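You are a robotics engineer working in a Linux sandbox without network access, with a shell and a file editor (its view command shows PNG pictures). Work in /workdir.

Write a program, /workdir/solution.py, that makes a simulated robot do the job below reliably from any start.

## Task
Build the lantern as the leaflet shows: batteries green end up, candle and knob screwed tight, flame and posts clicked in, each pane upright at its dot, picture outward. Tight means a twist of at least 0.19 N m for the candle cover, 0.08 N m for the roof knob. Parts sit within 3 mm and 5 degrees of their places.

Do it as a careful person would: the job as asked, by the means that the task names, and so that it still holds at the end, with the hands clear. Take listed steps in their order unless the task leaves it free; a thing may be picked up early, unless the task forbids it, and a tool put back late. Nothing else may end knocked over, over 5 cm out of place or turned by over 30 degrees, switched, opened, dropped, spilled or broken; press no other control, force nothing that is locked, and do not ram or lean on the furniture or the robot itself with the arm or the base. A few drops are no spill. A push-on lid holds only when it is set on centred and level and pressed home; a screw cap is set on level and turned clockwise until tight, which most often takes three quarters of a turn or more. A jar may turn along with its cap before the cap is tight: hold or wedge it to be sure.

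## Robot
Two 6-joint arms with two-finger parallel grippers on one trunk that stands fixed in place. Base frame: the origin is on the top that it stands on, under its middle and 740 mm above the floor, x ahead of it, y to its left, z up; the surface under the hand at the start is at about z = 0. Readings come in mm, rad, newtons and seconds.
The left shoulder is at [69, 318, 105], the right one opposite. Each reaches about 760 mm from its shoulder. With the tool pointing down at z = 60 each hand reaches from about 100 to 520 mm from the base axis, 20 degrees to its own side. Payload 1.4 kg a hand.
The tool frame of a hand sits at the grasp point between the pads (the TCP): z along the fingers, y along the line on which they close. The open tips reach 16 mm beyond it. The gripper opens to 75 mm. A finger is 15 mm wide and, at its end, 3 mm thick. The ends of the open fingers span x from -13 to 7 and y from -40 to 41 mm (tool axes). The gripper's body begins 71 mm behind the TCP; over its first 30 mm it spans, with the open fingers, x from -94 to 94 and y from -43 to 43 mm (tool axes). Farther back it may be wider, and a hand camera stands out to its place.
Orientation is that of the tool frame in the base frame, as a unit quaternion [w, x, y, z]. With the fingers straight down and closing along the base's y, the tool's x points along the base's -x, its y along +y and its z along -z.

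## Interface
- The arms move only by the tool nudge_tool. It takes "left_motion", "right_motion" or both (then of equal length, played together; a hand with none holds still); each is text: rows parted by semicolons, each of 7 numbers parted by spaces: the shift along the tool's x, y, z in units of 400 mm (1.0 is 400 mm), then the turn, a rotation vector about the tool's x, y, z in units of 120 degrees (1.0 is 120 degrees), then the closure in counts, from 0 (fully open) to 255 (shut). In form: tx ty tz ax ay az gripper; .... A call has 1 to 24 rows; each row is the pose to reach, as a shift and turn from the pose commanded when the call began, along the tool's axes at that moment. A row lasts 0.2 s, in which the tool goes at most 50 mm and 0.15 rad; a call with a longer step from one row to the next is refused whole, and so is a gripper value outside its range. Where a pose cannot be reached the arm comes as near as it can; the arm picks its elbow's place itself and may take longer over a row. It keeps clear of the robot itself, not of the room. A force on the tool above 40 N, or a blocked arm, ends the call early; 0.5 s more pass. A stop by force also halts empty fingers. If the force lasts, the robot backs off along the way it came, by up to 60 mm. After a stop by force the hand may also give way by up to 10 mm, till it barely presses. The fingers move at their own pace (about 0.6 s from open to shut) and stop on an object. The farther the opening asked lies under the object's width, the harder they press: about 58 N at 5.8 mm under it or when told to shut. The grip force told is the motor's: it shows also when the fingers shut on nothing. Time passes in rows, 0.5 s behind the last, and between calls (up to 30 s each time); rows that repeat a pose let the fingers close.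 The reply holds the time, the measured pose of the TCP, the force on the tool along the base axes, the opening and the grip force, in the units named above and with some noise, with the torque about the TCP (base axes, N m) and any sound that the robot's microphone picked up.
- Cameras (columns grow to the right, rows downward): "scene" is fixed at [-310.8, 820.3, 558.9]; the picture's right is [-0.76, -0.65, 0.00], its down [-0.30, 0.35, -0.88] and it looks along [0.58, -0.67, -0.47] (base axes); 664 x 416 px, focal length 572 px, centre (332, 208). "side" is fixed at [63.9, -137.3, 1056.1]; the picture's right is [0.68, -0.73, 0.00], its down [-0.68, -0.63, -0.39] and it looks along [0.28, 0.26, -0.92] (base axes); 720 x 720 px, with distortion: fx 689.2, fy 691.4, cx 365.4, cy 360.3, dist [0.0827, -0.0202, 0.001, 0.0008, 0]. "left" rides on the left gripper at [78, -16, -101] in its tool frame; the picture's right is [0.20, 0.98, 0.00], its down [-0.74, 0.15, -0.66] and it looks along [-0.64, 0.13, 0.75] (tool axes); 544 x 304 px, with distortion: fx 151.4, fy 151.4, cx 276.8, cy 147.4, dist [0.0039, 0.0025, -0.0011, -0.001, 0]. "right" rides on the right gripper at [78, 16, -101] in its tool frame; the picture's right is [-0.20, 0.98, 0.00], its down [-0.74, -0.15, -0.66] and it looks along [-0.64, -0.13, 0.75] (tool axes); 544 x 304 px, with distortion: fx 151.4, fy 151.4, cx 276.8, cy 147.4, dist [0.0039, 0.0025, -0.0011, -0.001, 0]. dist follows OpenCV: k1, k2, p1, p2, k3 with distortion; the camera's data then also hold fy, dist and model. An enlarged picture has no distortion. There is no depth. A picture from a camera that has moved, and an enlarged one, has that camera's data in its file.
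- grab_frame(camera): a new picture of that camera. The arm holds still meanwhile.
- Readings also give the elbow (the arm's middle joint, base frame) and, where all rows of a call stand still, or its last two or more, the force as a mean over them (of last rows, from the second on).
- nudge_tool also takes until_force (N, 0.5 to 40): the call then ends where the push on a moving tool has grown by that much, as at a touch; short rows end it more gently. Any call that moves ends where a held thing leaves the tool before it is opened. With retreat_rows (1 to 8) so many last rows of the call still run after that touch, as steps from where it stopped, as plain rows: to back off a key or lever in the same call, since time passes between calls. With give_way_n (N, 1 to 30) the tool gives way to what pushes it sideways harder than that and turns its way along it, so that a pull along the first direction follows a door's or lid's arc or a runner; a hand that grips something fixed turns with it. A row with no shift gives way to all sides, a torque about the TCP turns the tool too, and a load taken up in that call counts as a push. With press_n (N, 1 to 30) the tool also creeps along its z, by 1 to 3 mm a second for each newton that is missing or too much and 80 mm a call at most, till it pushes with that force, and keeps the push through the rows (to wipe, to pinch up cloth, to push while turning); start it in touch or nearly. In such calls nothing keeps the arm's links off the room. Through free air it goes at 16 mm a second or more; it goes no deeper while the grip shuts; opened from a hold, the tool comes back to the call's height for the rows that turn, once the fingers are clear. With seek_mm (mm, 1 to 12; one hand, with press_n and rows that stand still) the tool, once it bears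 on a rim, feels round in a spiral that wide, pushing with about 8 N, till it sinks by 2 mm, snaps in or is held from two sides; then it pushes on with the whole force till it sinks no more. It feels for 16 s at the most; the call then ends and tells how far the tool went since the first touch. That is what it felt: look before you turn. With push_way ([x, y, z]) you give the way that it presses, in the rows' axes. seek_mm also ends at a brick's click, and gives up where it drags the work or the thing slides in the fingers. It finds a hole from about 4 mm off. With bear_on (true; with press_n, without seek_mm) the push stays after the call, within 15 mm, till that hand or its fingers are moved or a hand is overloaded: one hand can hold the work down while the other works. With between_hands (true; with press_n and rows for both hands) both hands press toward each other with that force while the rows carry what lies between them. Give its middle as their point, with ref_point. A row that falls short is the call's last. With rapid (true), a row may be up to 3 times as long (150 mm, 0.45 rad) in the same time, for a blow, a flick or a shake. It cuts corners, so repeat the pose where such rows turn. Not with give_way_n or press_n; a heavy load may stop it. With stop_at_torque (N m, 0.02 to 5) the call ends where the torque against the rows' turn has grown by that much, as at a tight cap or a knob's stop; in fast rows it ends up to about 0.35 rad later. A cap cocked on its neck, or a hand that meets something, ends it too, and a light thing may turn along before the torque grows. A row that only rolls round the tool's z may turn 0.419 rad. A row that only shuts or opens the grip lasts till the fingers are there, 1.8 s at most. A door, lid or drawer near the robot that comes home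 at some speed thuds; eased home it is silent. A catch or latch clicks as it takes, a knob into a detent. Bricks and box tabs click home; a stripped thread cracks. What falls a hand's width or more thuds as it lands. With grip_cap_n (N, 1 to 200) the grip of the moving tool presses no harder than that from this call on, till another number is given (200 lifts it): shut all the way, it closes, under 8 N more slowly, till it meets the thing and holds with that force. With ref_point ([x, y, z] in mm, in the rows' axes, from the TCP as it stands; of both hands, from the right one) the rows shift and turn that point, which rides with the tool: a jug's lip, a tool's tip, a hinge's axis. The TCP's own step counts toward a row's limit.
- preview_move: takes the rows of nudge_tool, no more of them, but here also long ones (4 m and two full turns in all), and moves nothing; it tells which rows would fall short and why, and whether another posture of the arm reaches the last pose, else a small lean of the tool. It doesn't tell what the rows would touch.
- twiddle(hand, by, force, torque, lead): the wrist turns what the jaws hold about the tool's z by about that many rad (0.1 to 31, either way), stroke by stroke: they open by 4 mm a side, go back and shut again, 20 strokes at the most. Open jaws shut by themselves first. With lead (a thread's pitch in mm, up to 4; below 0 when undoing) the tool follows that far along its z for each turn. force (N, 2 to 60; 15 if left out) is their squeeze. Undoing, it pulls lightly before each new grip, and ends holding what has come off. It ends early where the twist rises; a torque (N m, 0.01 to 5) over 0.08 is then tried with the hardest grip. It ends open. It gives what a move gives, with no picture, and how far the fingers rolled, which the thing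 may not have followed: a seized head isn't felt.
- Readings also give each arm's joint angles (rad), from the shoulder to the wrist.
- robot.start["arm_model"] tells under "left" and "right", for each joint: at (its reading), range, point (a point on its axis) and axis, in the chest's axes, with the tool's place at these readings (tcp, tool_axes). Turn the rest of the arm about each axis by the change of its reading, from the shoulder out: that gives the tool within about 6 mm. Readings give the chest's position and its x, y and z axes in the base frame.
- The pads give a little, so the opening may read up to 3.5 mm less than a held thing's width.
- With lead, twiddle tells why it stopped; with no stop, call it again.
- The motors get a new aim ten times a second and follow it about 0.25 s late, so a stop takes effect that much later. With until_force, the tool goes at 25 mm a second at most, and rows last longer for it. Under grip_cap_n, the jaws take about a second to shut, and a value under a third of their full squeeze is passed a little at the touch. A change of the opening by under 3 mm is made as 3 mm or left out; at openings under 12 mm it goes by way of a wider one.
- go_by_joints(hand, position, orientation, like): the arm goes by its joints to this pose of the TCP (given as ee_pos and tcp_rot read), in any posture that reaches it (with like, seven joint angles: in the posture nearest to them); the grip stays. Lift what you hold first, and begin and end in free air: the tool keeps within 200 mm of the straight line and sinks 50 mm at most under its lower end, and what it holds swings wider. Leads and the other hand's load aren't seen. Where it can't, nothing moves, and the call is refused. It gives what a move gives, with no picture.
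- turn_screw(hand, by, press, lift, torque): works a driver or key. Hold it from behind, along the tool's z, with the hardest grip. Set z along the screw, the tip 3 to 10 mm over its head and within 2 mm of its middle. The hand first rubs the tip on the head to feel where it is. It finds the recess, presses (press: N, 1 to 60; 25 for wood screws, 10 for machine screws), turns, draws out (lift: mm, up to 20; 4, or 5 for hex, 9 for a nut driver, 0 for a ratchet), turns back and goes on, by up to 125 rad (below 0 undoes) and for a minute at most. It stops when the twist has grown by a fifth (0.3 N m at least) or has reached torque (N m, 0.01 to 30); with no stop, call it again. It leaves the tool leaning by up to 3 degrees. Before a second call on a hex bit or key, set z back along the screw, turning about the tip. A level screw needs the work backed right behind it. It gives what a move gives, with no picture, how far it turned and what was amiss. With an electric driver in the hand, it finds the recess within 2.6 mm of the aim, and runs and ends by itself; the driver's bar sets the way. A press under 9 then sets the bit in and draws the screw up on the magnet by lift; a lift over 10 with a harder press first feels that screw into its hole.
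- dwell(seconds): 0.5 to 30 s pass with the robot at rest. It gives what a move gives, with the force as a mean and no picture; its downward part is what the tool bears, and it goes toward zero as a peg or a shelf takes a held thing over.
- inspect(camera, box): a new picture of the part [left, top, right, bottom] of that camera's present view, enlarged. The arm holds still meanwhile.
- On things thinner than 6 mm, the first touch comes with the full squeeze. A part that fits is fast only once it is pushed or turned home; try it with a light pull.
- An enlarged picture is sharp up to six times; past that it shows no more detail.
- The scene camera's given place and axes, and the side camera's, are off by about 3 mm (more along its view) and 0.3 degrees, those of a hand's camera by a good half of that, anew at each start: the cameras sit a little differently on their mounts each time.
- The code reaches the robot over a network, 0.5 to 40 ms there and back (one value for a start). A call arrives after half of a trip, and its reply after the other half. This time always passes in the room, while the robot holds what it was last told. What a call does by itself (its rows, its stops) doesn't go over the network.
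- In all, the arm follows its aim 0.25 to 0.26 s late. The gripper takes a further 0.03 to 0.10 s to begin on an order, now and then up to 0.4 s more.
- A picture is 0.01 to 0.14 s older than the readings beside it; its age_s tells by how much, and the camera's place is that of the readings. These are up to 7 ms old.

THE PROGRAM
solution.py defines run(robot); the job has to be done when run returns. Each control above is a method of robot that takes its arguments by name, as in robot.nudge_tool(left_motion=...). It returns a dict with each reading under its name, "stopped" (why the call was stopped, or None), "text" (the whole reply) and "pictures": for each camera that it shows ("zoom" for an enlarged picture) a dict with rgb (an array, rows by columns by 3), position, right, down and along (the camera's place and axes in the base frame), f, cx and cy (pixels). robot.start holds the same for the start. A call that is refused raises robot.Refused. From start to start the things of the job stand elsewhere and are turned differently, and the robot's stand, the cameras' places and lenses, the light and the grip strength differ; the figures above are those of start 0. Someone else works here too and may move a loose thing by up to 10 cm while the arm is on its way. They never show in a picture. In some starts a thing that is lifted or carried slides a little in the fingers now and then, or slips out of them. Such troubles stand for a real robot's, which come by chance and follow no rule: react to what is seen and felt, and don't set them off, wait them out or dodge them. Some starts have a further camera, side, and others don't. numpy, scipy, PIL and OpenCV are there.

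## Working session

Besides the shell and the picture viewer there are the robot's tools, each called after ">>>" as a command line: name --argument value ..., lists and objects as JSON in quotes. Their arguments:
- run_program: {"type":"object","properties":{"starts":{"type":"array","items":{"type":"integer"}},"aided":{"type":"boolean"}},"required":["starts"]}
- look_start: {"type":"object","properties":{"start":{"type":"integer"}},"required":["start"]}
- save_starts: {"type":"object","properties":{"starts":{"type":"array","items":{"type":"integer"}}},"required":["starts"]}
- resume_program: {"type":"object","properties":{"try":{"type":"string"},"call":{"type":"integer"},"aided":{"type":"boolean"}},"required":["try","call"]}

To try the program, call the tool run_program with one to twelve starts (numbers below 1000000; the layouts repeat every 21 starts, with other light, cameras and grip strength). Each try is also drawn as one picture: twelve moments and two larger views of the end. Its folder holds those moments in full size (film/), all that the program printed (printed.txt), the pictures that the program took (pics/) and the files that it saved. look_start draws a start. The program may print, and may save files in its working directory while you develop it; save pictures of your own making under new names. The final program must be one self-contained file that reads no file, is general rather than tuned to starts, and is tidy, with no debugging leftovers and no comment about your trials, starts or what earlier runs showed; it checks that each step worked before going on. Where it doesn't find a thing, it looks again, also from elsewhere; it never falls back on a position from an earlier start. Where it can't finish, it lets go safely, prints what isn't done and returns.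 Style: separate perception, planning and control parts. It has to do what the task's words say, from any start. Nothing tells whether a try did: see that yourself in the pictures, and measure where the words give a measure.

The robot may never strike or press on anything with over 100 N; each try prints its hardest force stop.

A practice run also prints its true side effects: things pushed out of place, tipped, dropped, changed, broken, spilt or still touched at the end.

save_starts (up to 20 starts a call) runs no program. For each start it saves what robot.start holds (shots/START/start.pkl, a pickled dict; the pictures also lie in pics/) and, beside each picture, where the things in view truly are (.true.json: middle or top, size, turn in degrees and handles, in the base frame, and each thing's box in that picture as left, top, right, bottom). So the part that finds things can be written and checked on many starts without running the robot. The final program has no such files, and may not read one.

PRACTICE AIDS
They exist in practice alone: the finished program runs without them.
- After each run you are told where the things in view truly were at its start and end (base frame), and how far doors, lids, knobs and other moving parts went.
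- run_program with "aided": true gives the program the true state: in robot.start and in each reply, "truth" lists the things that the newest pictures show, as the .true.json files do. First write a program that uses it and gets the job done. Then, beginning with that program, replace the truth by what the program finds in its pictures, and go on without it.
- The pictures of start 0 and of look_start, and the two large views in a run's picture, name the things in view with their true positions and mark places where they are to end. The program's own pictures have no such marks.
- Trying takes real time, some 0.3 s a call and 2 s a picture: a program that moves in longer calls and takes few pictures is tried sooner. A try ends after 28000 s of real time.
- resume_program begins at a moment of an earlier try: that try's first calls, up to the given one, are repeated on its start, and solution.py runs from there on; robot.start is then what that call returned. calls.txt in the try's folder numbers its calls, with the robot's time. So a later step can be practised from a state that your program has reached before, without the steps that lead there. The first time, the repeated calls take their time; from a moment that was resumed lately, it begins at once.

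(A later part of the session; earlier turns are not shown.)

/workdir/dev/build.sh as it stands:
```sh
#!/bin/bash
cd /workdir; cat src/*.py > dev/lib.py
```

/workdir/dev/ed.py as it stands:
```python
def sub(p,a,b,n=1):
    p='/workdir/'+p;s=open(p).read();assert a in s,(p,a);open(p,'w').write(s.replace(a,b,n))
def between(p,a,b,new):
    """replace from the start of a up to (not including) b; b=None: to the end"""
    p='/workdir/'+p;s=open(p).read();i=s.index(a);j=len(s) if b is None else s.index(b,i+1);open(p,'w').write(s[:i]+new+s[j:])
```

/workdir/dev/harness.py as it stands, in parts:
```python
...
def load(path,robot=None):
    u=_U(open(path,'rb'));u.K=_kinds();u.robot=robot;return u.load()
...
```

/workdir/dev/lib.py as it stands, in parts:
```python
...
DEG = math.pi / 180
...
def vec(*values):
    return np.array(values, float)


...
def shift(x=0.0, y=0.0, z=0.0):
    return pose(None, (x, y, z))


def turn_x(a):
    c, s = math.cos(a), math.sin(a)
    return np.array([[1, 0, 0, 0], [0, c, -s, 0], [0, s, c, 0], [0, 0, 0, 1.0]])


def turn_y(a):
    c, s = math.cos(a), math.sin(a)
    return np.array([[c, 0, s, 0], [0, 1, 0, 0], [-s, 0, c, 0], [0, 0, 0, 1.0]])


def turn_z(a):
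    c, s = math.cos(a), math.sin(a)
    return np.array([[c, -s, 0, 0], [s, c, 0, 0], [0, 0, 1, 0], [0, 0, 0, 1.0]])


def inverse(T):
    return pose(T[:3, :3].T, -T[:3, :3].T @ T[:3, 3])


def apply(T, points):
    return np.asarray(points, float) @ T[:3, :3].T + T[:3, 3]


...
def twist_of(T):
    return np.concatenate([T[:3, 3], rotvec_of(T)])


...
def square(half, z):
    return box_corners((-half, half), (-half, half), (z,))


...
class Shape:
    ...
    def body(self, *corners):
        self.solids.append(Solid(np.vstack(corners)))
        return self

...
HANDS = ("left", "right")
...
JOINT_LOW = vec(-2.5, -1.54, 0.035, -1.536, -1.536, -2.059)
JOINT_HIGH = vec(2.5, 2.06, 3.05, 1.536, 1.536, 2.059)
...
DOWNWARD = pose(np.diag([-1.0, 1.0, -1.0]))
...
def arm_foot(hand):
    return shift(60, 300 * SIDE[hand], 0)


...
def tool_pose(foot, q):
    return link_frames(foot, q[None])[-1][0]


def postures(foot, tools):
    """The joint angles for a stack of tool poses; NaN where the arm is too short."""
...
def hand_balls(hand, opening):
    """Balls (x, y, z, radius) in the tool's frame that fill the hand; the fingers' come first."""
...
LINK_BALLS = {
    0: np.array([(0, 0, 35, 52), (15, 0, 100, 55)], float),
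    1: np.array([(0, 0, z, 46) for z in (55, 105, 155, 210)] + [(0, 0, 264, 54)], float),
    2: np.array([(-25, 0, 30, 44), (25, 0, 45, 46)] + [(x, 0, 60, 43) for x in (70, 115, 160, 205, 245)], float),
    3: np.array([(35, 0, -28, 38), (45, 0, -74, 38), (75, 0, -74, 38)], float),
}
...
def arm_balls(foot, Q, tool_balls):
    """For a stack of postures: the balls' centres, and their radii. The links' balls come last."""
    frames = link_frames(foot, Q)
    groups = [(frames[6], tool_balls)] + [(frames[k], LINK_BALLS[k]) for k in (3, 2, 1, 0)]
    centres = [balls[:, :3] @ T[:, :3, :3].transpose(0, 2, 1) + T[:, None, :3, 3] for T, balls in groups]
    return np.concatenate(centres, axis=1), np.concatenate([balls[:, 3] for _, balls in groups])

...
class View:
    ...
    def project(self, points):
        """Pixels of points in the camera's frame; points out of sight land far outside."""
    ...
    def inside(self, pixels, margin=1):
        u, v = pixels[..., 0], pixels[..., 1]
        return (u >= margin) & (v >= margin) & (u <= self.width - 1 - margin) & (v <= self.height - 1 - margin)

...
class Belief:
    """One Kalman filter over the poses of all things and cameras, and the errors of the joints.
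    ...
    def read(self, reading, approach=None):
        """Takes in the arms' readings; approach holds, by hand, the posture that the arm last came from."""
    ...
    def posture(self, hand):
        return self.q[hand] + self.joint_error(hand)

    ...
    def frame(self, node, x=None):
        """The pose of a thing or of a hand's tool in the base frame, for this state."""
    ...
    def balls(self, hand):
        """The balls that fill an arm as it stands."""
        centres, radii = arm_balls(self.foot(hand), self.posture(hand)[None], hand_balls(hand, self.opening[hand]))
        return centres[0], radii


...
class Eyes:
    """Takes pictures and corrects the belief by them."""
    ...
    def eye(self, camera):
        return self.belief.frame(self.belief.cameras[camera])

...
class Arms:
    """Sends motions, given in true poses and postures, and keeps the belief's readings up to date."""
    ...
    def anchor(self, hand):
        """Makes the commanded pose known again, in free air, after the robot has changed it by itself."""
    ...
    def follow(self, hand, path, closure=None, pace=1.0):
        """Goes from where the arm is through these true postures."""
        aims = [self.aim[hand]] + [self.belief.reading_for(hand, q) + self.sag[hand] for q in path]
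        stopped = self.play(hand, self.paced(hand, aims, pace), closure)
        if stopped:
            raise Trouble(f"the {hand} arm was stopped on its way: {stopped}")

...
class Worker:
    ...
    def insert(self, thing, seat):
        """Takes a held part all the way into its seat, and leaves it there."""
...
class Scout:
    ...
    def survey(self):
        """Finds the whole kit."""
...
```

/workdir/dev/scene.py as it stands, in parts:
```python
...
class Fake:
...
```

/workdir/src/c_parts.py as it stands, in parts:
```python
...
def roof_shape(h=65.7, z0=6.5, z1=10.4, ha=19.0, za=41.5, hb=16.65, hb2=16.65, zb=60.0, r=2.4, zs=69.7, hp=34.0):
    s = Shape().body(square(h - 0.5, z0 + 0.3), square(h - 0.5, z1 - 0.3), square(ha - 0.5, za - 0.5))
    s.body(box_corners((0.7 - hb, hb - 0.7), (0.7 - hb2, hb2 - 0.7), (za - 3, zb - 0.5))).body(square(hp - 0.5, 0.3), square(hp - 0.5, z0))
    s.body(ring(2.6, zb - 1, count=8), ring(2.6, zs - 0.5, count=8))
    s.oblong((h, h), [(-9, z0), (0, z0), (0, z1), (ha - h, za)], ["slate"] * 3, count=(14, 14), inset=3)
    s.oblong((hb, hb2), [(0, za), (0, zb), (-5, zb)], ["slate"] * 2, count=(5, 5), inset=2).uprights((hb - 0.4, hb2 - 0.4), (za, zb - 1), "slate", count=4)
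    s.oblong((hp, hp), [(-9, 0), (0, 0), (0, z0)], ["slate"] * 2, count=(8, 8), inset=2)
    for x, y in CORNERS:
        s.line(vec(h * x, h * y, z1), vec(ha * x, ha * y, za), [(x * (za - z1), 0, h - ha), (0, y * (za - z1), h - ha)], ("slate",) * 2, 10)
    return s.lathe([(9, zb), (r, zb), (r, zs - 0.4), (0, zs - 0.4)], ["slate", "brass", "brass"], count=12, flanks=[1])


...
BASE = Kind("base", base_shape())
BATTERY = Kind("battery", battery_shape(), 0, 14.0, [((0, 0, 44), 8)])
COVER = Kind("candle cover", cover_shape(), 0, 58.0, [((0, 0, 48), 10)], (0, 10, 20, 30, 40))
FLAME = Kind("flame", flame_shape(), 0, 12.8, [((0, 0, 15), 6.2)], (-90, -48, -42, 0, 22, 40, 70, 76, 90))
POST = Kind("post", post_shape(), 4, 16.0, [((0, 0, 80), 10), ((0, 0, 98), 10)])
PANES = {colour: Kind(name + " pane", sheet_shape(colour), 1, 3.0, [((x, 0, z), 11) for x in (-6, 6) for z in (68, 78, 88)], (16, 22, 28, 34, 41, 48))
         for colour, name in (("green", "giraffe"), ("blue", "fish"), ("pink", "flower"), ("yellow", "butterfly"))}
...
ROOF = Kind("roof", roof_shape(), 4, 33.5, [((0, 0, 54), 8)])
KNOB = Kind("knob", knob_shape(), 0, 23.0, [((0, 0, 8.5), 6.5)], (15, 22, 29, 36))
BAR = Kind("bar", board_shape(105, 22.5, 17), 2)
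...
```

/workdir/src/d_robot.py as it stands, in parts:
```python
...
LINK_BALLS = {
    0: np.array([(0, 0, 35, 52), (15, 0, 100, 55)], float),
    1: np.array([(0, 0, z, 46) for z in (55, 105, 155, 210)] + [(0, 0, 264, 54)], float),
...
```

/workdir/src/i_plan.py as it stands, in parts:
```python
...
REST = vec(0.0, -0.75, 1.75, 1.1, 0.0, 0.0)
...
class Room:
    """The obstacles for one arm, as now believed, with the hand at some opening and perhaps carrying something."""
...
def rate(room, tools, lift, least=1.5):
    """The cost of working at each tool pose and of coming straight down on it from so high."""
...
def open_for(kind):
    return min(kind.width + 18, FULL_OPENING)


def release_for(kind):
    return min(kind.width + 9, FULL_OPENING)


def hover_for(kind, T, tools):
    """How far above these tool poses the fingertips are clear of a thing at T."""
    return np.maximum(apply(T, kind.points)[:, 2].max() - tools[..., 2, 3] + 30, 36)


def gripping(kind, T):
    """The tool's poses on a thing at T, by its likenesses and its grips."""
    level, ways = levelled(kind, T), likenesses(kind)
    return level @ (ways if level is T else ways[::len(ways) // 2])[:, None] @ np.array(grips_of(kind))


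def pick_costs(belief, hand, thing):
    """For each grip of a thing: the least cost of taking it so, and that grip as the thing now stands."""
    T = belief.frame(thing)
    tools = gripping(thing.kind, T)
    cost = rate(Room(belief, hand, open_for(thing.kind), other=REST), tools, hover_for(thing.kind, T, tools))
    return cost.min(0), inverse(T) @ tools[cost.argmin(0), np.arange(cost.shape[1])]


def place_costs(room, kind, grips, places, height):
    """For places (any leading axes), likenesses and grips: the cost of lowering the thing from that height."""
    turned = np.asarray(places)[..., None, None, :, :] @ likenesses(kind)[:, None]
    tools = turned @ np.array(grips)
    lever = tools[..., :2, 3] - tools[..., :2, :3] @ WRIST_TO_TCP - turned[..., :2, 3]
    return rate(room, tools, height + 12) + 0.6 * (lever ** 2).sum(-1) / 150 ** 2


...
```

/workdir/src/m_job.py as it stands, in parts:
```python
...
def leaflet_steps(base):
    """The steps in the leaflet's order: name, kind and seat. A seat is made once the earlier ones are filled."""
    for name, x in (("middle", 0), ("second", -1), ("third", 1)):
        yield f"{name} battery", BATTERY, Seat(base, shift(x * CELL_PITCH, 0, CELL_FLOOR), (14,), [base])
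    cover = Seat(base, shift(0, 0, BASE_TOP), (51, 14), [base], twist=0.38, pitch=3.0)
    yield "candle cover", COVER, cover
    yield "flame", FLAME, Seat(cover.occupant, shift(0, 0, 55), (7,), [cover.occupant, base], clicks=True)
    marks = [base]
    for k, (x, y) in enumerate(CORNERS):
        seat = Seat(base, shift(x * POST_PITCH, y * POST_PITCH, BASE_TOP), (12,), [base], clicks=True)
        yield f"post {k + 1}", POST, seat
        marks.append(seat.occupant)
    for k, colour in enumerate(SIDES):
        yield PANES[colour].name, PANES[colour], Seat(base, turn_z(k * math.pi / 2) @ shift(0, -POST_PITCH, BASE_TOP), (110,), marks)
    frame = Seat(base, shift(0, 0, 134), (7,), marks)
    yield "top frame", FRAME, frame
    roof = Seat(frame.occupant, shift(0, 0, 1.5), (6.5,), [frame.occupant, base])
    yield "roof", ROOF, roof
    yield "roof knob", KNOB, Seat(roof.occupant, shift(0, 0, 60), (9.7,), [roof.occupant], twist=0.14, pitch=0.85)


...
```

>>> run_program --starts '[127]' --aided true

```text
start 127: the program ran to its end; ended at 146 s after 129 calls; force stops 0; side effects: none; picture: runs/031_start127/film.png
truly, at the start (base frame, mm): lantern base middle [233.0, 188.0, 19.0], turned -8.0 degrees; battery middle [181.0, 44.0, 25.0], turned 73.0 degrees; battery middle [129.0, 14.0, 25.0], turned 53.0 degrees; battery middle [331.0, -78.0, 25.0], turned -104.0 degrees; giraffe pane middle [286.0, 352.0, 60.0], turned -96.0 degrees; fish pane middle [382.0, 463.0, 60.0], turned -96.0 degrees; flower pane middle [302.0, 470.0, 60.0], turned -96.0 degrees; butterfly pane middle [370.0, 343.0, 60.0], turned -96.0 degrees; top frame middle [442.0, -164.0, 22.0], turned -119.0 degrees; lantern roof middle [432.0, 150.0, 35.0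], turned -154.0 degrees; candle cover middle [473.0, -23.0, 31.0], turned -11.0 degrees; flame tip middle [124.0, -56.0, 6.0], turned 68.0 degrees; lantern post middle [509.0, 490.0, 71.0], turned -82.0 degrees; lantern post middle [516.0, 438.0, 71.0], turned -82.0 degrees; lantern post middle [523.0, 387.0, 71.0], turned -82.0 degrees; lantern post middle [530.0, 335.0, 71.0], turned -82.0 degrees
truly, at the end (base frame, mm): lantern base middle [233.0, 188.0, 19.0], turned -8.0 degrees; battery middle [181.0, 44.0, 25.0], turned 73.0 degrees; battery middle [129.0, 14.0, 25.0], turned 53.0 degrees; battery middle [331.0, -78.0, 25.0], turned -104.0 degrees; giraffe pane middle [286.0, 352.0, 60.0], turned -96.0 degrees; fish pane middle [382.0, 463.0, 60.0], turned -96.0 degrees; flower pane middle [302.0, 470.0, 60.0], turned -96.0 degrees; butterfly pane middle [370.0, 343.0, 60.0], turned -96.0 degrees; top frame middle [442.0, -164.0, 22.0], turned -119.0 degrees; lantern roof middle [432.0, 150.0, 35.0], turned -154.0 degrees; candle cover middle [473.0, -23.0, 31.0], turned -11.0 degrees; flame tip middle [124.0, -56.0, 6.0], turned 68.0 degrees; lantern post middle [509.0, 490.0, 71.0], turned -82.0 degrees; lantern post middle [516.0, 438.0, 71.0], turned -82.0 degrees; lantern post middle [523.0, 387.0, 71.0], turned -82.0 degrees; lantern post middle [530.0, 335.0, 71.0], turned -82.0 degrees
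```

```bash
cd /workdir && dev/lg | grep '^R'; dev/lg | grep go_by | tail -2
```

```text
R still1 mean [-0.78 0.93 2.81 -0.16 -2.2 5.45] sd [0. 0.02 0. 0.02 0. 0.03]
R still5 mean [-0.78 0.92 2.81 -0.17 -2.21 5.44] sd [0. 0. 0. 0. 0. 0.]
R gbj still mean [ 0.02 0.4 1.89 -1.56 -5. 4.07] sd [0.01 0. 0.01 0.01 0.04 0. ]
R nudge1^ mean [-0.22 0.94 -0.59 0.14 -2.21 2.11] sd [0.47 0.34 0.81 0.7 1.95 0.91]
R nudge1v mean [-0.15 0.87 0.69 0.38 -1.66 2.1 ] sd [0.39 0.39 0.63 0.88 2.07 0.75]
R nudge5^ mean [ 0.14 0.73 -1.32 0.92 -1.15 -0.14] sd [0.23 0.22 0.48 0.3 0.64 0.35]
R nudge5v mean [ 0.31 0.6 0.46 1.2 -0.6 -0.34] sd [0.4 0.2 0.77 0.74 1.8 0.45]
R nudge2+4^ mean [-0.16 0.57 -1.45 1.16 -0.52 -0.55] sd [0.54 0.28 0.77 0.78 2.15 0.4 ]
R nudge2+4v mean [-0.05 0.5 -0.33 1.52 0.35 -0.63] sd [0.34 0.2 0.28 0.49 0.9 0.23]
R until^ mean [-0.08 0.63 -1.18 0.91 -1.6 0.13] sd [0.33 0.45 0.61 0.68 1.18 0.77]
R untilv mean [-0.11 0.38 0.04 1. -0.15 -0.19] sd [0.4 0.28 0.4 0.66 1.21 0.25]
R rapid^ mean [-0.06 0.6 -1.3 0.67 -1.46 -0.04] sd [0.29 0.4 0.72 0.63 1.46 0.52]
R rapidv mean [-0.12 0.62 0.1 1.07 -0.04 -0.1 ] sd [0.39 0.21 0.63 0.58 1.56 0.37]
R gbj^ mean [-0.21 0.37 -0.97 0.53 -1.62 -0.78] sd [0.3 0.28 0.32 0.39 0.86 0.42]
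R gbjv mean [ 0.14 0.33 0.7 0.61 -1.71 -0.49] sd [0.14 0.49 0.2 0.52 0.56 0.91]
 c128 t145.7 go_by_joints left rows1 pos [406.5, 189.3, 145.9] F [-1.2, 0.3, -0.5] M [0.06, -0.06, 0.06] w 75.1 0.0 
 c129 t146.4 go_by_joints left rows1 pos [406.9, 188.8, 139.6] F [-0.7, 0.4, -2.2] M [0.0, -0.05, -0.03] w 75.1 0.0 
```

```bash
cd /workdir && cat > dev/vb.py <<'EOF'
import sys,pickle,glob;sys.path.insert(0,'/workdir/dev')
from lib import *
import scene
out=[]
for s in (113,120):
    st,D,T=pickle.load(open(sorted(glob.glob(f'/workdir/runs/*_start{s}/survey.pkl'))[-1],'rb'))
    b=Belief(st);eyes=Eyes(scene.Fake(st),b)
    for c,r,v in D:
        b.read(r);v.rgb=cv2.imdecode(v.rgb,1);back=inverse(eyes.eye(c))
        for h in HANDS:
            if c==h or (c not in('scene',) ): continue
            C,R=b.balls(h);C,R=C[-7:],R[-7:];L=apply(back,C);px=v.project(L)
            if not v.inside(px[-2:],30).all(): continue
            im=v.rgb.copy()
            for p,l,r_ in zip(px,L,R): cv2.circle(im,tuple(p.astype(int).tolist()),int(r_*v.focal[0]/l[2]),(0,255,0),1)
            k=v.focal[0]/L[-1,2];x,y=px[-1];M=np.array([[2/k,0,200-x*2/k],[0,2/k,300-y*2/k]])
            out.append(cv2.warpAffine(im,M,(400,560))[...,::-1])
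print(len(out));cv2.imwrite('/workdir/view/a.jpg',np.hstack(out[:4]))
EOF
python3 dev/vb.py
```

```text
4
```

View /workdir/view/a.jpg

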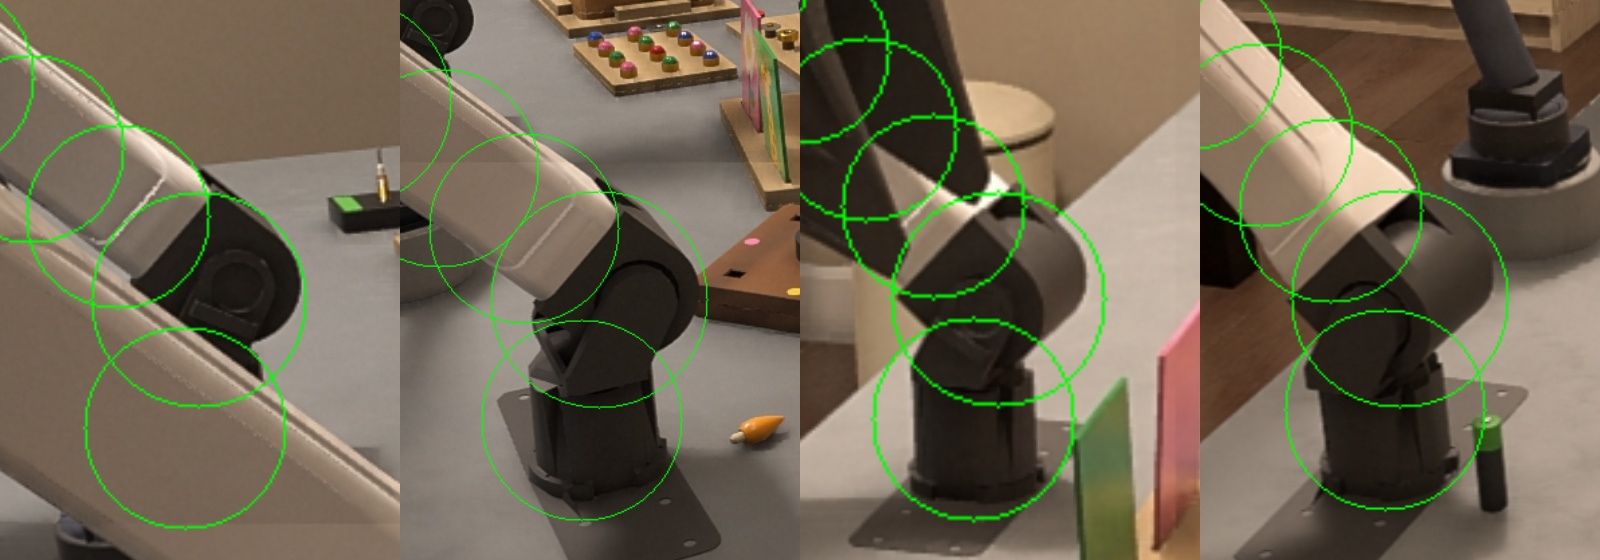

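```bash
cd /workdir && cat > /tmp/e1.py <<'EOF'
import sys;sys.path.insert(0,'/workdir/dev')
from ed import *
S='/workdir/src/'
sub(S+'d_robot.py','0: np.array([(0, 0, 35, 52), (15, 0, 100, 55)], float),','0: np.array([(0, 0, 14, 40), (0, 0, 48, 39), (17, 0, 102, 51)], float),')
sub(S+'c_parts.py','(za - 3, zb - 0.5))).body(square(hp','(za - 3, zb + 0.5))).body(square(hp')
sub(S+'c_parts.py','[((0, 0, 44), 8)])','[((0, 0, 44), 8)], (-30, -15, 0, 12, 22, 32, 42))')
sub(S+'c_parts.py','[((0, 0, 15), 6.2)], (-90, -48, -42, 0, 22, 40, 70, 76, 90))','[((0, 0, 15), 6.2), ((0, 0, 18.5), 6.2)],\n             (-110, -90, -70, -48, -42, -20, 0, 22, 40, 70, 76, 90, 110))')
sub(S+'c_parts.py','(16, 22, 28, 34, 41, 48))','(10, 16, 22, 28, 34, 41, 48))')
sub(S+'c_parts.py','(15, 22, 29, 36))','(-20, 0, 15, 22, 29, 36))')
sub(S+'c_parts.py','(0, 10, 20, 30, 40))','(-15, 0, 10, 20, 30, 40))')
sub(S+'m_job.py','shift(0, 0, 60), (9.7,), [roof.occupant], twist=0.14, pitch=0.85)','shift(0, 0, 62.2), (7.5,), [roof.occupant], twist=0.2, pitch=0.95)')
# narrow opening as a second choice
between(S+'i_plan.py','def pick_costs(','def place_costs(','''def grasp_costs(belief, hand, thing, tools):
    """The cost of coming down on a thing at these tool poses, and the opening for it: narrow only where room is short."""
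    lift = hover_for(thing.kind, belief.frame(thing), tools)
    for opening in (open_for(thing.kind), release_for(thing.kind)):
        cost = rate(Room(belief, hand, opening, other=REST), tools, lift)
        if np.isfinite(cost).any():
            break
    return cost, opening


def pick_costs(belief, hand, thing):
    """For each grip of a thing: the least cost of taking it so, and that grip as the thing now stands."""
    T = belief.frame(thing)
    tools = gripping(thing.kind, T)
    cost = grasp_costs(belief, hand, thing, tools)[0]
    return cost.min(0), inverse(T) @ tools[cost.argmin(0), np.arange(cost.shape[1])]


''')
EOF
cat dev/ed.py; python3 /tmp/e1.py && dev/build.sh && mkdir -p /tmp/w && cd /tmp/w && OMP_NUM_THREADS=1 python3 /workdir/dev/why.py 113 120 110 115 117 123 124 121 2>&1 | cut -c1-420
```

```text
def sub(p,a,b,n=1):
    p='/workdir/'+p;s=open(p).read();assert a in s,(p,a);open(p,'w').write(s.replace(a,b,n))
def between(p,a,b,new):
    """replace from the start of a up to (not including) b; b=None: to the end"""
    p='/workdir/'+p;s=open(p).read();i=s.index(a);j=len(s) if b is None else s.index(b,i+1);open(p,'w').write(s[:i]+new+s[j:])Traceback (most recent call last):
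  File "/tmp/e1.py", line 4, in <module>
    sub(S+'d_robot.py','0: np.array([(0, 0, 35, 52), (15, 0, 100, 55)], float),','0: np.array([(0, 0, 14, 40), (0, 0, 48, 39), (17, 0, 102, 51)], float),')
    ~~~^^^^^^^^^^^^^^^^^^^^^^^^^^^^^^^^^^^^^^^^^^^^^^^^^^^^^^^^^^^^^^^^^^^^^^^^^^^^^^^^^^^^^^^^^^^^^^^^^^^^^^^^^^^^^^^^^^^^^^^^^^^^^^^^^^^^^^^^^^^^^^^^^^^^
  File "/workdir/dev/ed.py", line 2, in sub
    p='/workdir/'+p;s=open(p).read();assert a in s,(p,a);open(p,'w').write(s.replace(a,b,n))
                      ~~~~^^^
FileNotFoundError: [Errno 2] No such file or directory: '/workdir//workdir/src/d_robot.py'
```

```bash
cd /workdir && sed -i "s#S='/workdir/src/'#S='src/'#" /tmp/e1.py && python3 /tmp/e1.py && dev/build.sh && mkdir -p /tmp/w && cd /tmp/w && (OMP_NUM_THREADS=1 python3 /workdir/dev/why.py 113 120 110 115 > a.txt 2>&1 & OMP_NUM_THREADS=1 python3 /workdir/dev/why.py 117 123 124 121 > b.txt 2>&1; wait; cat a.txt b.txt | cut -c1-480)
```

```text
== flame [ 123.4  -318.66    6.1 ] axis [0.97 0.24 0.  ] yaw 13.746211710301292
  right slack0.16 gap-32.1 tilt50 [ 0.1   0.53  2.25  1.25  0.11 -0.09] {'self': 1.1, 'table': -32.1, 'base': -9.2, 'bar': -0.5} {'self': -7.5, 'base': -9.3, 'bar': 2.2}
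  right slack0.16 gap-32.1 tilt50 [ 0.1   0.52  2.26  1.25  0.11 -0.09] {'self': -0.2, 'table': -32.1, 'base': -8.3, 'bar': -1.4} {'self': -9.8, 'base': -8.3, 'bar': 1.3}
  right slack0.29 gap-32.9 tilt20 [-0.34 -1.07  2.78  1.15 -0.18 -0.56] {'self': -32.9, 'table': 1.6} {'self': -26.4}
113 L 8 cpu4 batR0.1 batR0.8 batR0.3 canR0.1 flaLinf [inf,inf] !!Trouble('no way to bring the flame to its seat') at[ 123.4  -318.66    6.1 ] pick[(inf), (inf)] seat[(0.7), (0.1)] posL0.2 posL0.2 posL0.2 posR1.4 girLinf [3.2,inf] SLIDE(9,180) girR1.9 fisLinf [2.1,inf] SLIDE(0,30) fisL1.5 floLinf [1.3,inf] SLIDE(0,135) floR0.2 butLinf [1.1,inf] SLIDE(0,105) butR0.2 topR0.1 rooR1.0 knoR3.8 [4.2,6.3]
== battery [ 131.28 -321.14   -0.12] axis [0. 0. 1.] yaw -0.7362009977470478
  left slack-0.62 gap-32.8 tilt30 [-1.33  0.93  0.97  0.78  0.26 -2.7 ] {'mate': -32.8} {'mate': -32.7}
  left slack0.50 gap-47.2 tilt42 [-1.41  1.    0.76  0.66  0.13  0.12] {'mate': -47.2} {'mate': -40.0}
  left slack0.51 gap-53.0 tilt42 [-1.45  0.99  0.77  0.65 -0.07 -0.1 ] {'mate': -53.0, 'fix1': -1.7} {'mate': -50.0, 'fix1': -1.2}
  right slack0.06 gap-3.1 tilt30 [-0.61 -0.02  2.39  1.3  -0.09  0.17] {'self': 0.1} {'self': -3.1}
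  right slack0.10 gap-4.2 tilt15 [-0.56 -0.32  2.47  1.26 -0.05  0.24] {} {'self': -4.2}
  right slack0.06 gap-5.6 tilt30 [-0.77 -0.06  2.42  1.3  -0.13  0.26] {} {'self': -5.6}
120 L 15 cpu4 batR0.1 batR0.5 batLinf [inf,inf] !!Trouble('no way to bring the battery to its seat') at[ 131.28 -321.14   -0.12] pick[(inf), (inf)] seat[(0.8), (0.7)] canR0.1 flaR5.3 [5.8,8.4] posL0.2 posL0.2 posL0.2 posL0.2 girL0.7 fisLinf [2.6,inf] SLIDE(8,60) fisL1.7 floLinf [7.1,inf] SLIDE(75,120) SLIDE(0,31) floL5.2 [5.7,inf] butLinf [1.3,inf] SLIDE(0,60) butL0.5 topR0.1 rooR0.4 knoR4.3 [4.3,7.2]
== knob [239.24  31.05   0.  ] axis [0. 0. 1.] yaw 0.0
  left slack0.85 gap-0.1 tilt22 [-0.94  0.06  2.18  0.54  0.15  0.34] {'roof': 1.0, 'bar': -0.1} {}
  left slack0.80 gap-0.4 tilt22 [-0.92  0.09  2.15  0.6   0.24  0.61] {'roof': 0.7, 'top frame': -0.4, 'bar': 2.5} {'roof': 0.6}
  left slack0.71 gap-0.8 tilt15 [-0.96  0.16  2.05  0.68  0.1   0.33] {'bar': -0.8} {}
  right slack0.20 gap-6.0 tilt20 [ 1.35  0.72  1.35  1.26  0.29 -0.98] {'table': 3.0, 'fix7': -1.1, 'base': 1.1, 'bar': -6.0, 'post': 1.0} {'fix7': -0.9, 'top frame': 1.7, 'post': 1.0}
  right slack0.15 gap-8.4 tilt36 [1.29 0.56 1.54 1.22 0.61 1.87] {'table': 2.3, 'fix7': -2.2, 'roof': -1.9, 'bar': -8.4} {'fix7': -1.8, 'roof': -2.0}
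  right slack0.47 gap-8.8 tilt36 [1.3  0.45 1.71 0.98 0.63 1.56] {'table': 2.3, 'fix7': -0.4, 'bar': -8.8} {'fix7': -2.8, 'roof': 0.2}
110 L 5 cpu3 batL0.1 batL0.5 batL0.5 canL0.1 flaL4.8 [5.3,8.6] posL0.1 posL0.1 posL0.2 posL0.2 girLinf [1.6,inf] SLIDE(30,105) girL0.3 fisLinf [1.1,inf] SLIDE(0,75) fisL0.3 floLinf [1.1,inf] SLIDE(0,90) floL0.2 butLinf [1.4,inf] SLIDE(0,90) butL0.5 topL0.2 rooL0.7 knoLinf [inf,inf] !!Trouble('no way to bring the knob to its seat') at[239.24  31.05   0.  ] pick[(inf), (inf)] seat[(1.5), (inf)]
== flower pane [241.02 301.36   5.02] axis [ 0.04 -0.01  1.  ] yaw -95.81031739036423
  left slack0.08 gap9.2 tilt11 [ 0.07 -0.26  2.18  1.26 -0.18 -1.4 ] {} {}
  left slack0.08 gap9.2 tilt11 [ 0.07 -0.25  2.21  1.21 -0.18 -1.4 ] {} {}
  left slack0.07 gap9.2 tilt11 [ 0.07 -0.25  2.25  1.17 -0.18 -1.4 ] {} {}
  right slack0.55 gap-45.6 tilt48 [ 1.21  0.87  1.    0.46 -0.23 -0.14] {'mate': -20.2, 'flower pane': -3.2} {'mate': -45.6}
  right slack0.55 gap-45.7 tilt48 [ 1.21  0.87  0.96  0.5  -0.23 -0.14] {'mate': -28.9, 'flower pane': 1.9} {'mate': -45.7}
  right slack0.55 gap-45.8 tilt48 [ 1.2   0.87  0.92  0.54 -0.23 -0.14] {'mate': -36.8} {'mate': -45.8}
115 L 10 cpu3 batR0.1 batR0.6 batR0.5 canR0.1 flaLinf [inf,10.1] STOP flaR4.4 [4.9,8.3] posL0.1 posL0.1 posL0.1 posL0.1 girL0.4 fisLinf [3.2,inf] SLIDE(9,120) fisL2.0 floLinf [inf,inf] !!Trouble('no way to bring the flower pane to its seat') at[241.02 301.36   5.02] pick[(1.7), (inf)] seat[(inf), (inf)] butL0.3 topR0.1 rooL0.3 knoR3.7 [4.2,6.3]
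== giraffe pane [200.17 289.45   4.87] axis [-0.04 -0.    1.  ] yaw -87.76270962317629
  left slack0.05 gap9.2 tilt10 [-0.23 -0.58  2.42  1.24  0.16  1.29] {} {}
  left slack0.05 gap9.2 tilt10 [-0.23 -0.59  2.38  1.28  0.16  1.29] {} {}
  left slack0.05 gap9.2 tilt10 [-0.24 -0.58  2.34  1.32  0.16  1.29] {} {}
  right slack0.81 gap-32.6 tilt48 [ 1.28  0.75  1.1   0.47 -0.22 -0.24] {'mate': -19.3, 'post': -8.6} {'mate': -32.6}
  right slack0.81 gap-32.7 tilt48 [ 1.28  0.76  1.13  0.43 -0.22 -0.24] {'mate': -14.2, 'giraffe pane': 1.9, 'post': -8.6} {'mate': -32.7}
  right slack0.80 gap-32.8 tilt48 [ 1.28  0.76  1.16  0.4  -0.22 -0.24] {'mate': -7.8, 'giraffe pane': -3.2, 'post': -11.8} {'mate': -32.8}
117 L 12 cpu6 batL0.1 batL0.4 batL0.7 canL0.1 flaLinf [inf,10.1] STOP flaR4.3 [4.8,8.1] posL0.1 posL0.1 posL0.2 posL0.1 girLinf [inf,inf] !!Trouble('no way to bring the giraffe pane to its seat') at[200.17 289.45   4.87] pick[(inf), (inf)] seat[(0.5), (inf)] fisLinf [1.6,inf] SLIDE(30,105) fisL0.3 floLinf [1.4,inf] SLIDE(0,90) floL0.5 butLinf [3.4,inf] SLIDE(0,60) butL2.7 [3.2,inf] topR0.2 rooL0.4 knoL3.8 [4.3,6.5]
== fish pane [328.84 467.29   5.15] axis [0.03 0.01 1.  ] yaw -67.05047494041847
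  left slack0.02 gap8.7 tilt22 [ 0.48  0.27  1.71  1.17 -0.39 -1.48] {} {}
  left slack0.02 gap9.2 tilt22 [ 0.48  0.27  1.68  1.21 -0.39 -1.48] {} {}
  left slack0.02 gap9.2 tilt22 [ 0.48  0.26  1.64  1.24 -0.39 -1.48] {} {}
123 L 18 cpu5 batL0.1 batL0.7 batR1.3 canL0.1 flaL6.9 [7.4,8.4] posL0.2 posL0.2 posL0.7 posL0.2 girLinf [2.0,inf] SLIDE(22,60) girL1.0 fisLinf [inf,inf] !!Trouble('no way to bring the fish pane to its seat') at[328.84 467.29   5.15] pick[(inf), (inf)] seat[(inf), (0.3)] floL4.8 [4.6,inf] SLIDE(0,15) floL4.0 [4.5,inf] butLinf [2.7,inf] SLIDE(0,60) SLIDE(0,21) SLIDE(0,9) butL1.9 topR0.1 rooL0.5 knoR3.8 [4.3,6.5]
124 L 19 cpu5 batR0.1 batR0.4 batL0.4 canR0.1 flaR2.6 [3.1,2.4] posL0.1 posL0.1 posL0.2 posL0.1 girL0.3 fisLinf [1.9,inf] SLIDE(3,105) fisL1.0 floLinf [2.2,inf] SLIDE(0,60) floL1.4 butLinf [1.1,inf] SLIDE(0,45) butL0.5 topR0.1 rooR0.3 knoR3.7 [4.2,6.1]
== butterfly pane [316.76 373.61   5.34] axis [ 0.04 -0.02  1.  ] yaw -109.71775356261368
  left slack0.18 gap9.2 tilt16 [ 0.23  0.04  1.95  1.05 -0.26 -0.98] {} {}
  left slack0.18 gap9.2 tilt16 [ 0.23  0.04  1.91  1.09 -0.26 -0.98] {} {}
  left slack0.18 gap9.2 tilt16 [ 0.23  0.05  1.98  1.01 -0.26 -0.98] {} {}
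121 L 16 cpu7 batL0.1 batL0.5 batL0.4 canL0.1 flaLinf [inf,8.6] STOP flaR4.4 [4.9,8.2] posL0.2 posL0.2 posL0.2 posL0.4 girLinf [1.4,inf] SLIDE(22,105) girL0.2 fisLinf [1.1,inf] SLIDE(0,90) fisL0.2 floLinf [1.1,inf] SLIDE(0,90) SLIDE(0,27) floL0.2 butLinf [3.9,inf] SLIDE(0,90) SLIDE(0,23) !!Trouble('cannot slide') at[316.76 373.61   5.34] pick[(0.2), (inf)] seat[(0.2), (inf)] topL0.2 rooL0.5 knoL3.8 [4.2,6.4]
```

```bash
cd /workdir && cat > dev/exp_self.py <<'EOF'
import sys,pickle;sys.path.insert(0,'/workdir/dev')
from lib import *
import lib,harness
def run(robot):
    b=Belief(robot.start);arms=Arms(robot,b);h='right';F=arm_foot(h);rng=np.random.default_rng(0);D=[]
    arms.anchor(h);arms.follow(h,[b.posture(h)-vec(0,.5,0,0,0,0),REST],closure=0)
    arms.follow(h,[vec(0,-.1,1.7,1.1,0,0)],closure=150)
    own=len(LINK_BALLS[0])+len(LINK_BALLS[1]);tb=hand_balls(h,31)
    while len(D)<700:
        T=F@shift(rng.uniform(55,170),0,rng.uniform(8,110))@turn_z(rng.uniform(-2,2))@turn_y(rng.uniform(-.6,.8))@turn_x(rng.normal(0,.15))@DOWNWARD
        q=postures(F,T)[0]
        if not np.minimum(q-JOINT_LOW,JOINT_HIGH-q).min()>.03: continue
        c,r=arm_balls(F,q[None],tb);c=c[0];n=len(tb)
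        g=(cdist(c[:n],c[-own:])-r[:n,None]-r[-own:]).min()
        if not -45<g<25 or (c[:n,2]-r[:n]).min()<-3: continue
        back=inverse(tool_pose(F,arms.aim[h]))
        row="%.6f %.6f %.6f %.6f %.6f %.6f 150"%tuple(twist_of(back@T)/np.repeat([400,120*DEG],3))
        out=robot.preview_move(right_motion=row);D.append((q,g,out['text']))
    pickle.dump(D,open('self.pkl','wb'))
EOF
cp dev/exp_self.py solution.py
```

```text
(no output)
```

>>> run_program --starts '[113]' --aided true

```text
start 113: the program ran to its end; ended at 6 s after 703 calls; force stops 0; side effects: none; picture: runs/032_start113/film.png
truly, at the start (base frame, mm): lantern base middle [254.0, -158.0, 19.0], turned 43.0 degrees; battery middle [436.0, -323.0, 25.0], turned -76.0 degrees; battery middle [172.0, -376.0, 25.0], turned -107.0 degrees; battery middle [371.0, -369.0, 25.0], turned 154.0 degrees; giraffe pane middle [285.0, 37.0, 60.0], turned -100.0 degrees; fish pane middle [389.0, 140.0, 60.0], turned -100.0 degrees; flower pane middle [310.0, 154.0, 60.0], turned -100.0 degrees; butterfly pane middle [368.0, 22.0, 60.0], turned -100.0 degrees; top frame middle [472.0, -466.0, 22.0], turned -90.0 degrees; lantern roof middle [465.0, -170.0, 35.0], turned 15.0 degrees; candle cover middle [376.0, -309.0, 31.0], turned -82.0 degrees; flame tip middle [142.0, -315.0, 6.0], turned -166.0 degrees; lantern post middle [559.0, 171.0, 71.0], turned -111.0 degrees; lantern post middle [540.0, 122.0, 71.0], turned -111.0 degrees; lantern post middle [522.0, 73.0, 71.0], turned -111.0 degrees; lantern post middle [503.0, 25.0, 71.0], turned -111.0 degrees
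truly, at the end (base frame, mm): lantern base middle [254.0, -158.0, 19.0], turned 43.0 degrees; battery middle [436.0, -323.0, 25.0], turned -76.0 degrees; battery middle [172.0, -376.0, 25.0], turned -107.0 degrees; battery middle [371.0, -369.0, 25.0], turned 154.0 degrees; giraffe pane middle [285.0, 37.0, 60.0], turned -100.0 degrees; fish pane middle [389.0, 140.0, 60.0], turned -100.0 degrees; flower pane middle [310.0, 154.0, 60.0], turned -100.0 degrees; butterfly pane middle [368.0, 22.0, 60.0], turned -100.0 degrees; top frame middle [472.0, -466.0, 22.0], turned -90.0 degrees; lantern roof middle [465.0, -170.0, 35.0], turned 15.0 degrees; candle cover middle [376.0, -309.0, 31.0], turned -82.0 degrees; flame tip middle [142.0, -315.0, 6.0], turned -166.0 degrees; lantern post middle [559.0, 171.0, 71.0], turned -111.0 degrees; lantern post middle [540.0, 122.0, 71.0], turned -111.0 degrees; lantern post middle [522.0, 73.0, 71.0], turned -111.0 degrees; lantern post middle [503.0, 25.0, 71.0], turned -111.0 degrees
```

```bash
cd /workdir && python3 - <<'EOF'
import pickle,glob,re,collections,numpy as np
D=pickle.load(open(sorted(glob.glob('runs/*_start113/self.pkl'))[-1],'rb'))
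C=collections.defaultdict(list)
for q,g,t in D: C[re.sub(r'[-\d.]+','#',t)[:330]].append(g)
for k,v in sorted(C.items(),key=lambda p:-len(p[1]))[:8]: print(len(v),np.percentile(v,[0,10,50,90,100]).round(0),k)
EOF
```

```text
311 [-16.  -3.   9.  22.  25.] every row is in reach
237 [-45. -37. -16.  -3.   3.] right hand would fall short: row # (row #: the arm would meet the robot's body; short by # mm and # rad; no clear posture reaches the last pose from here; it does with the tool turned by [#, #, #] rad about the base axes)
152 [-45. -41. -30. -16.  -6.] right hand would fall short: row # (row #: the arm would meet the robot's body; short by # mm and # rad; no clear posture reaches the last pose from here)
```

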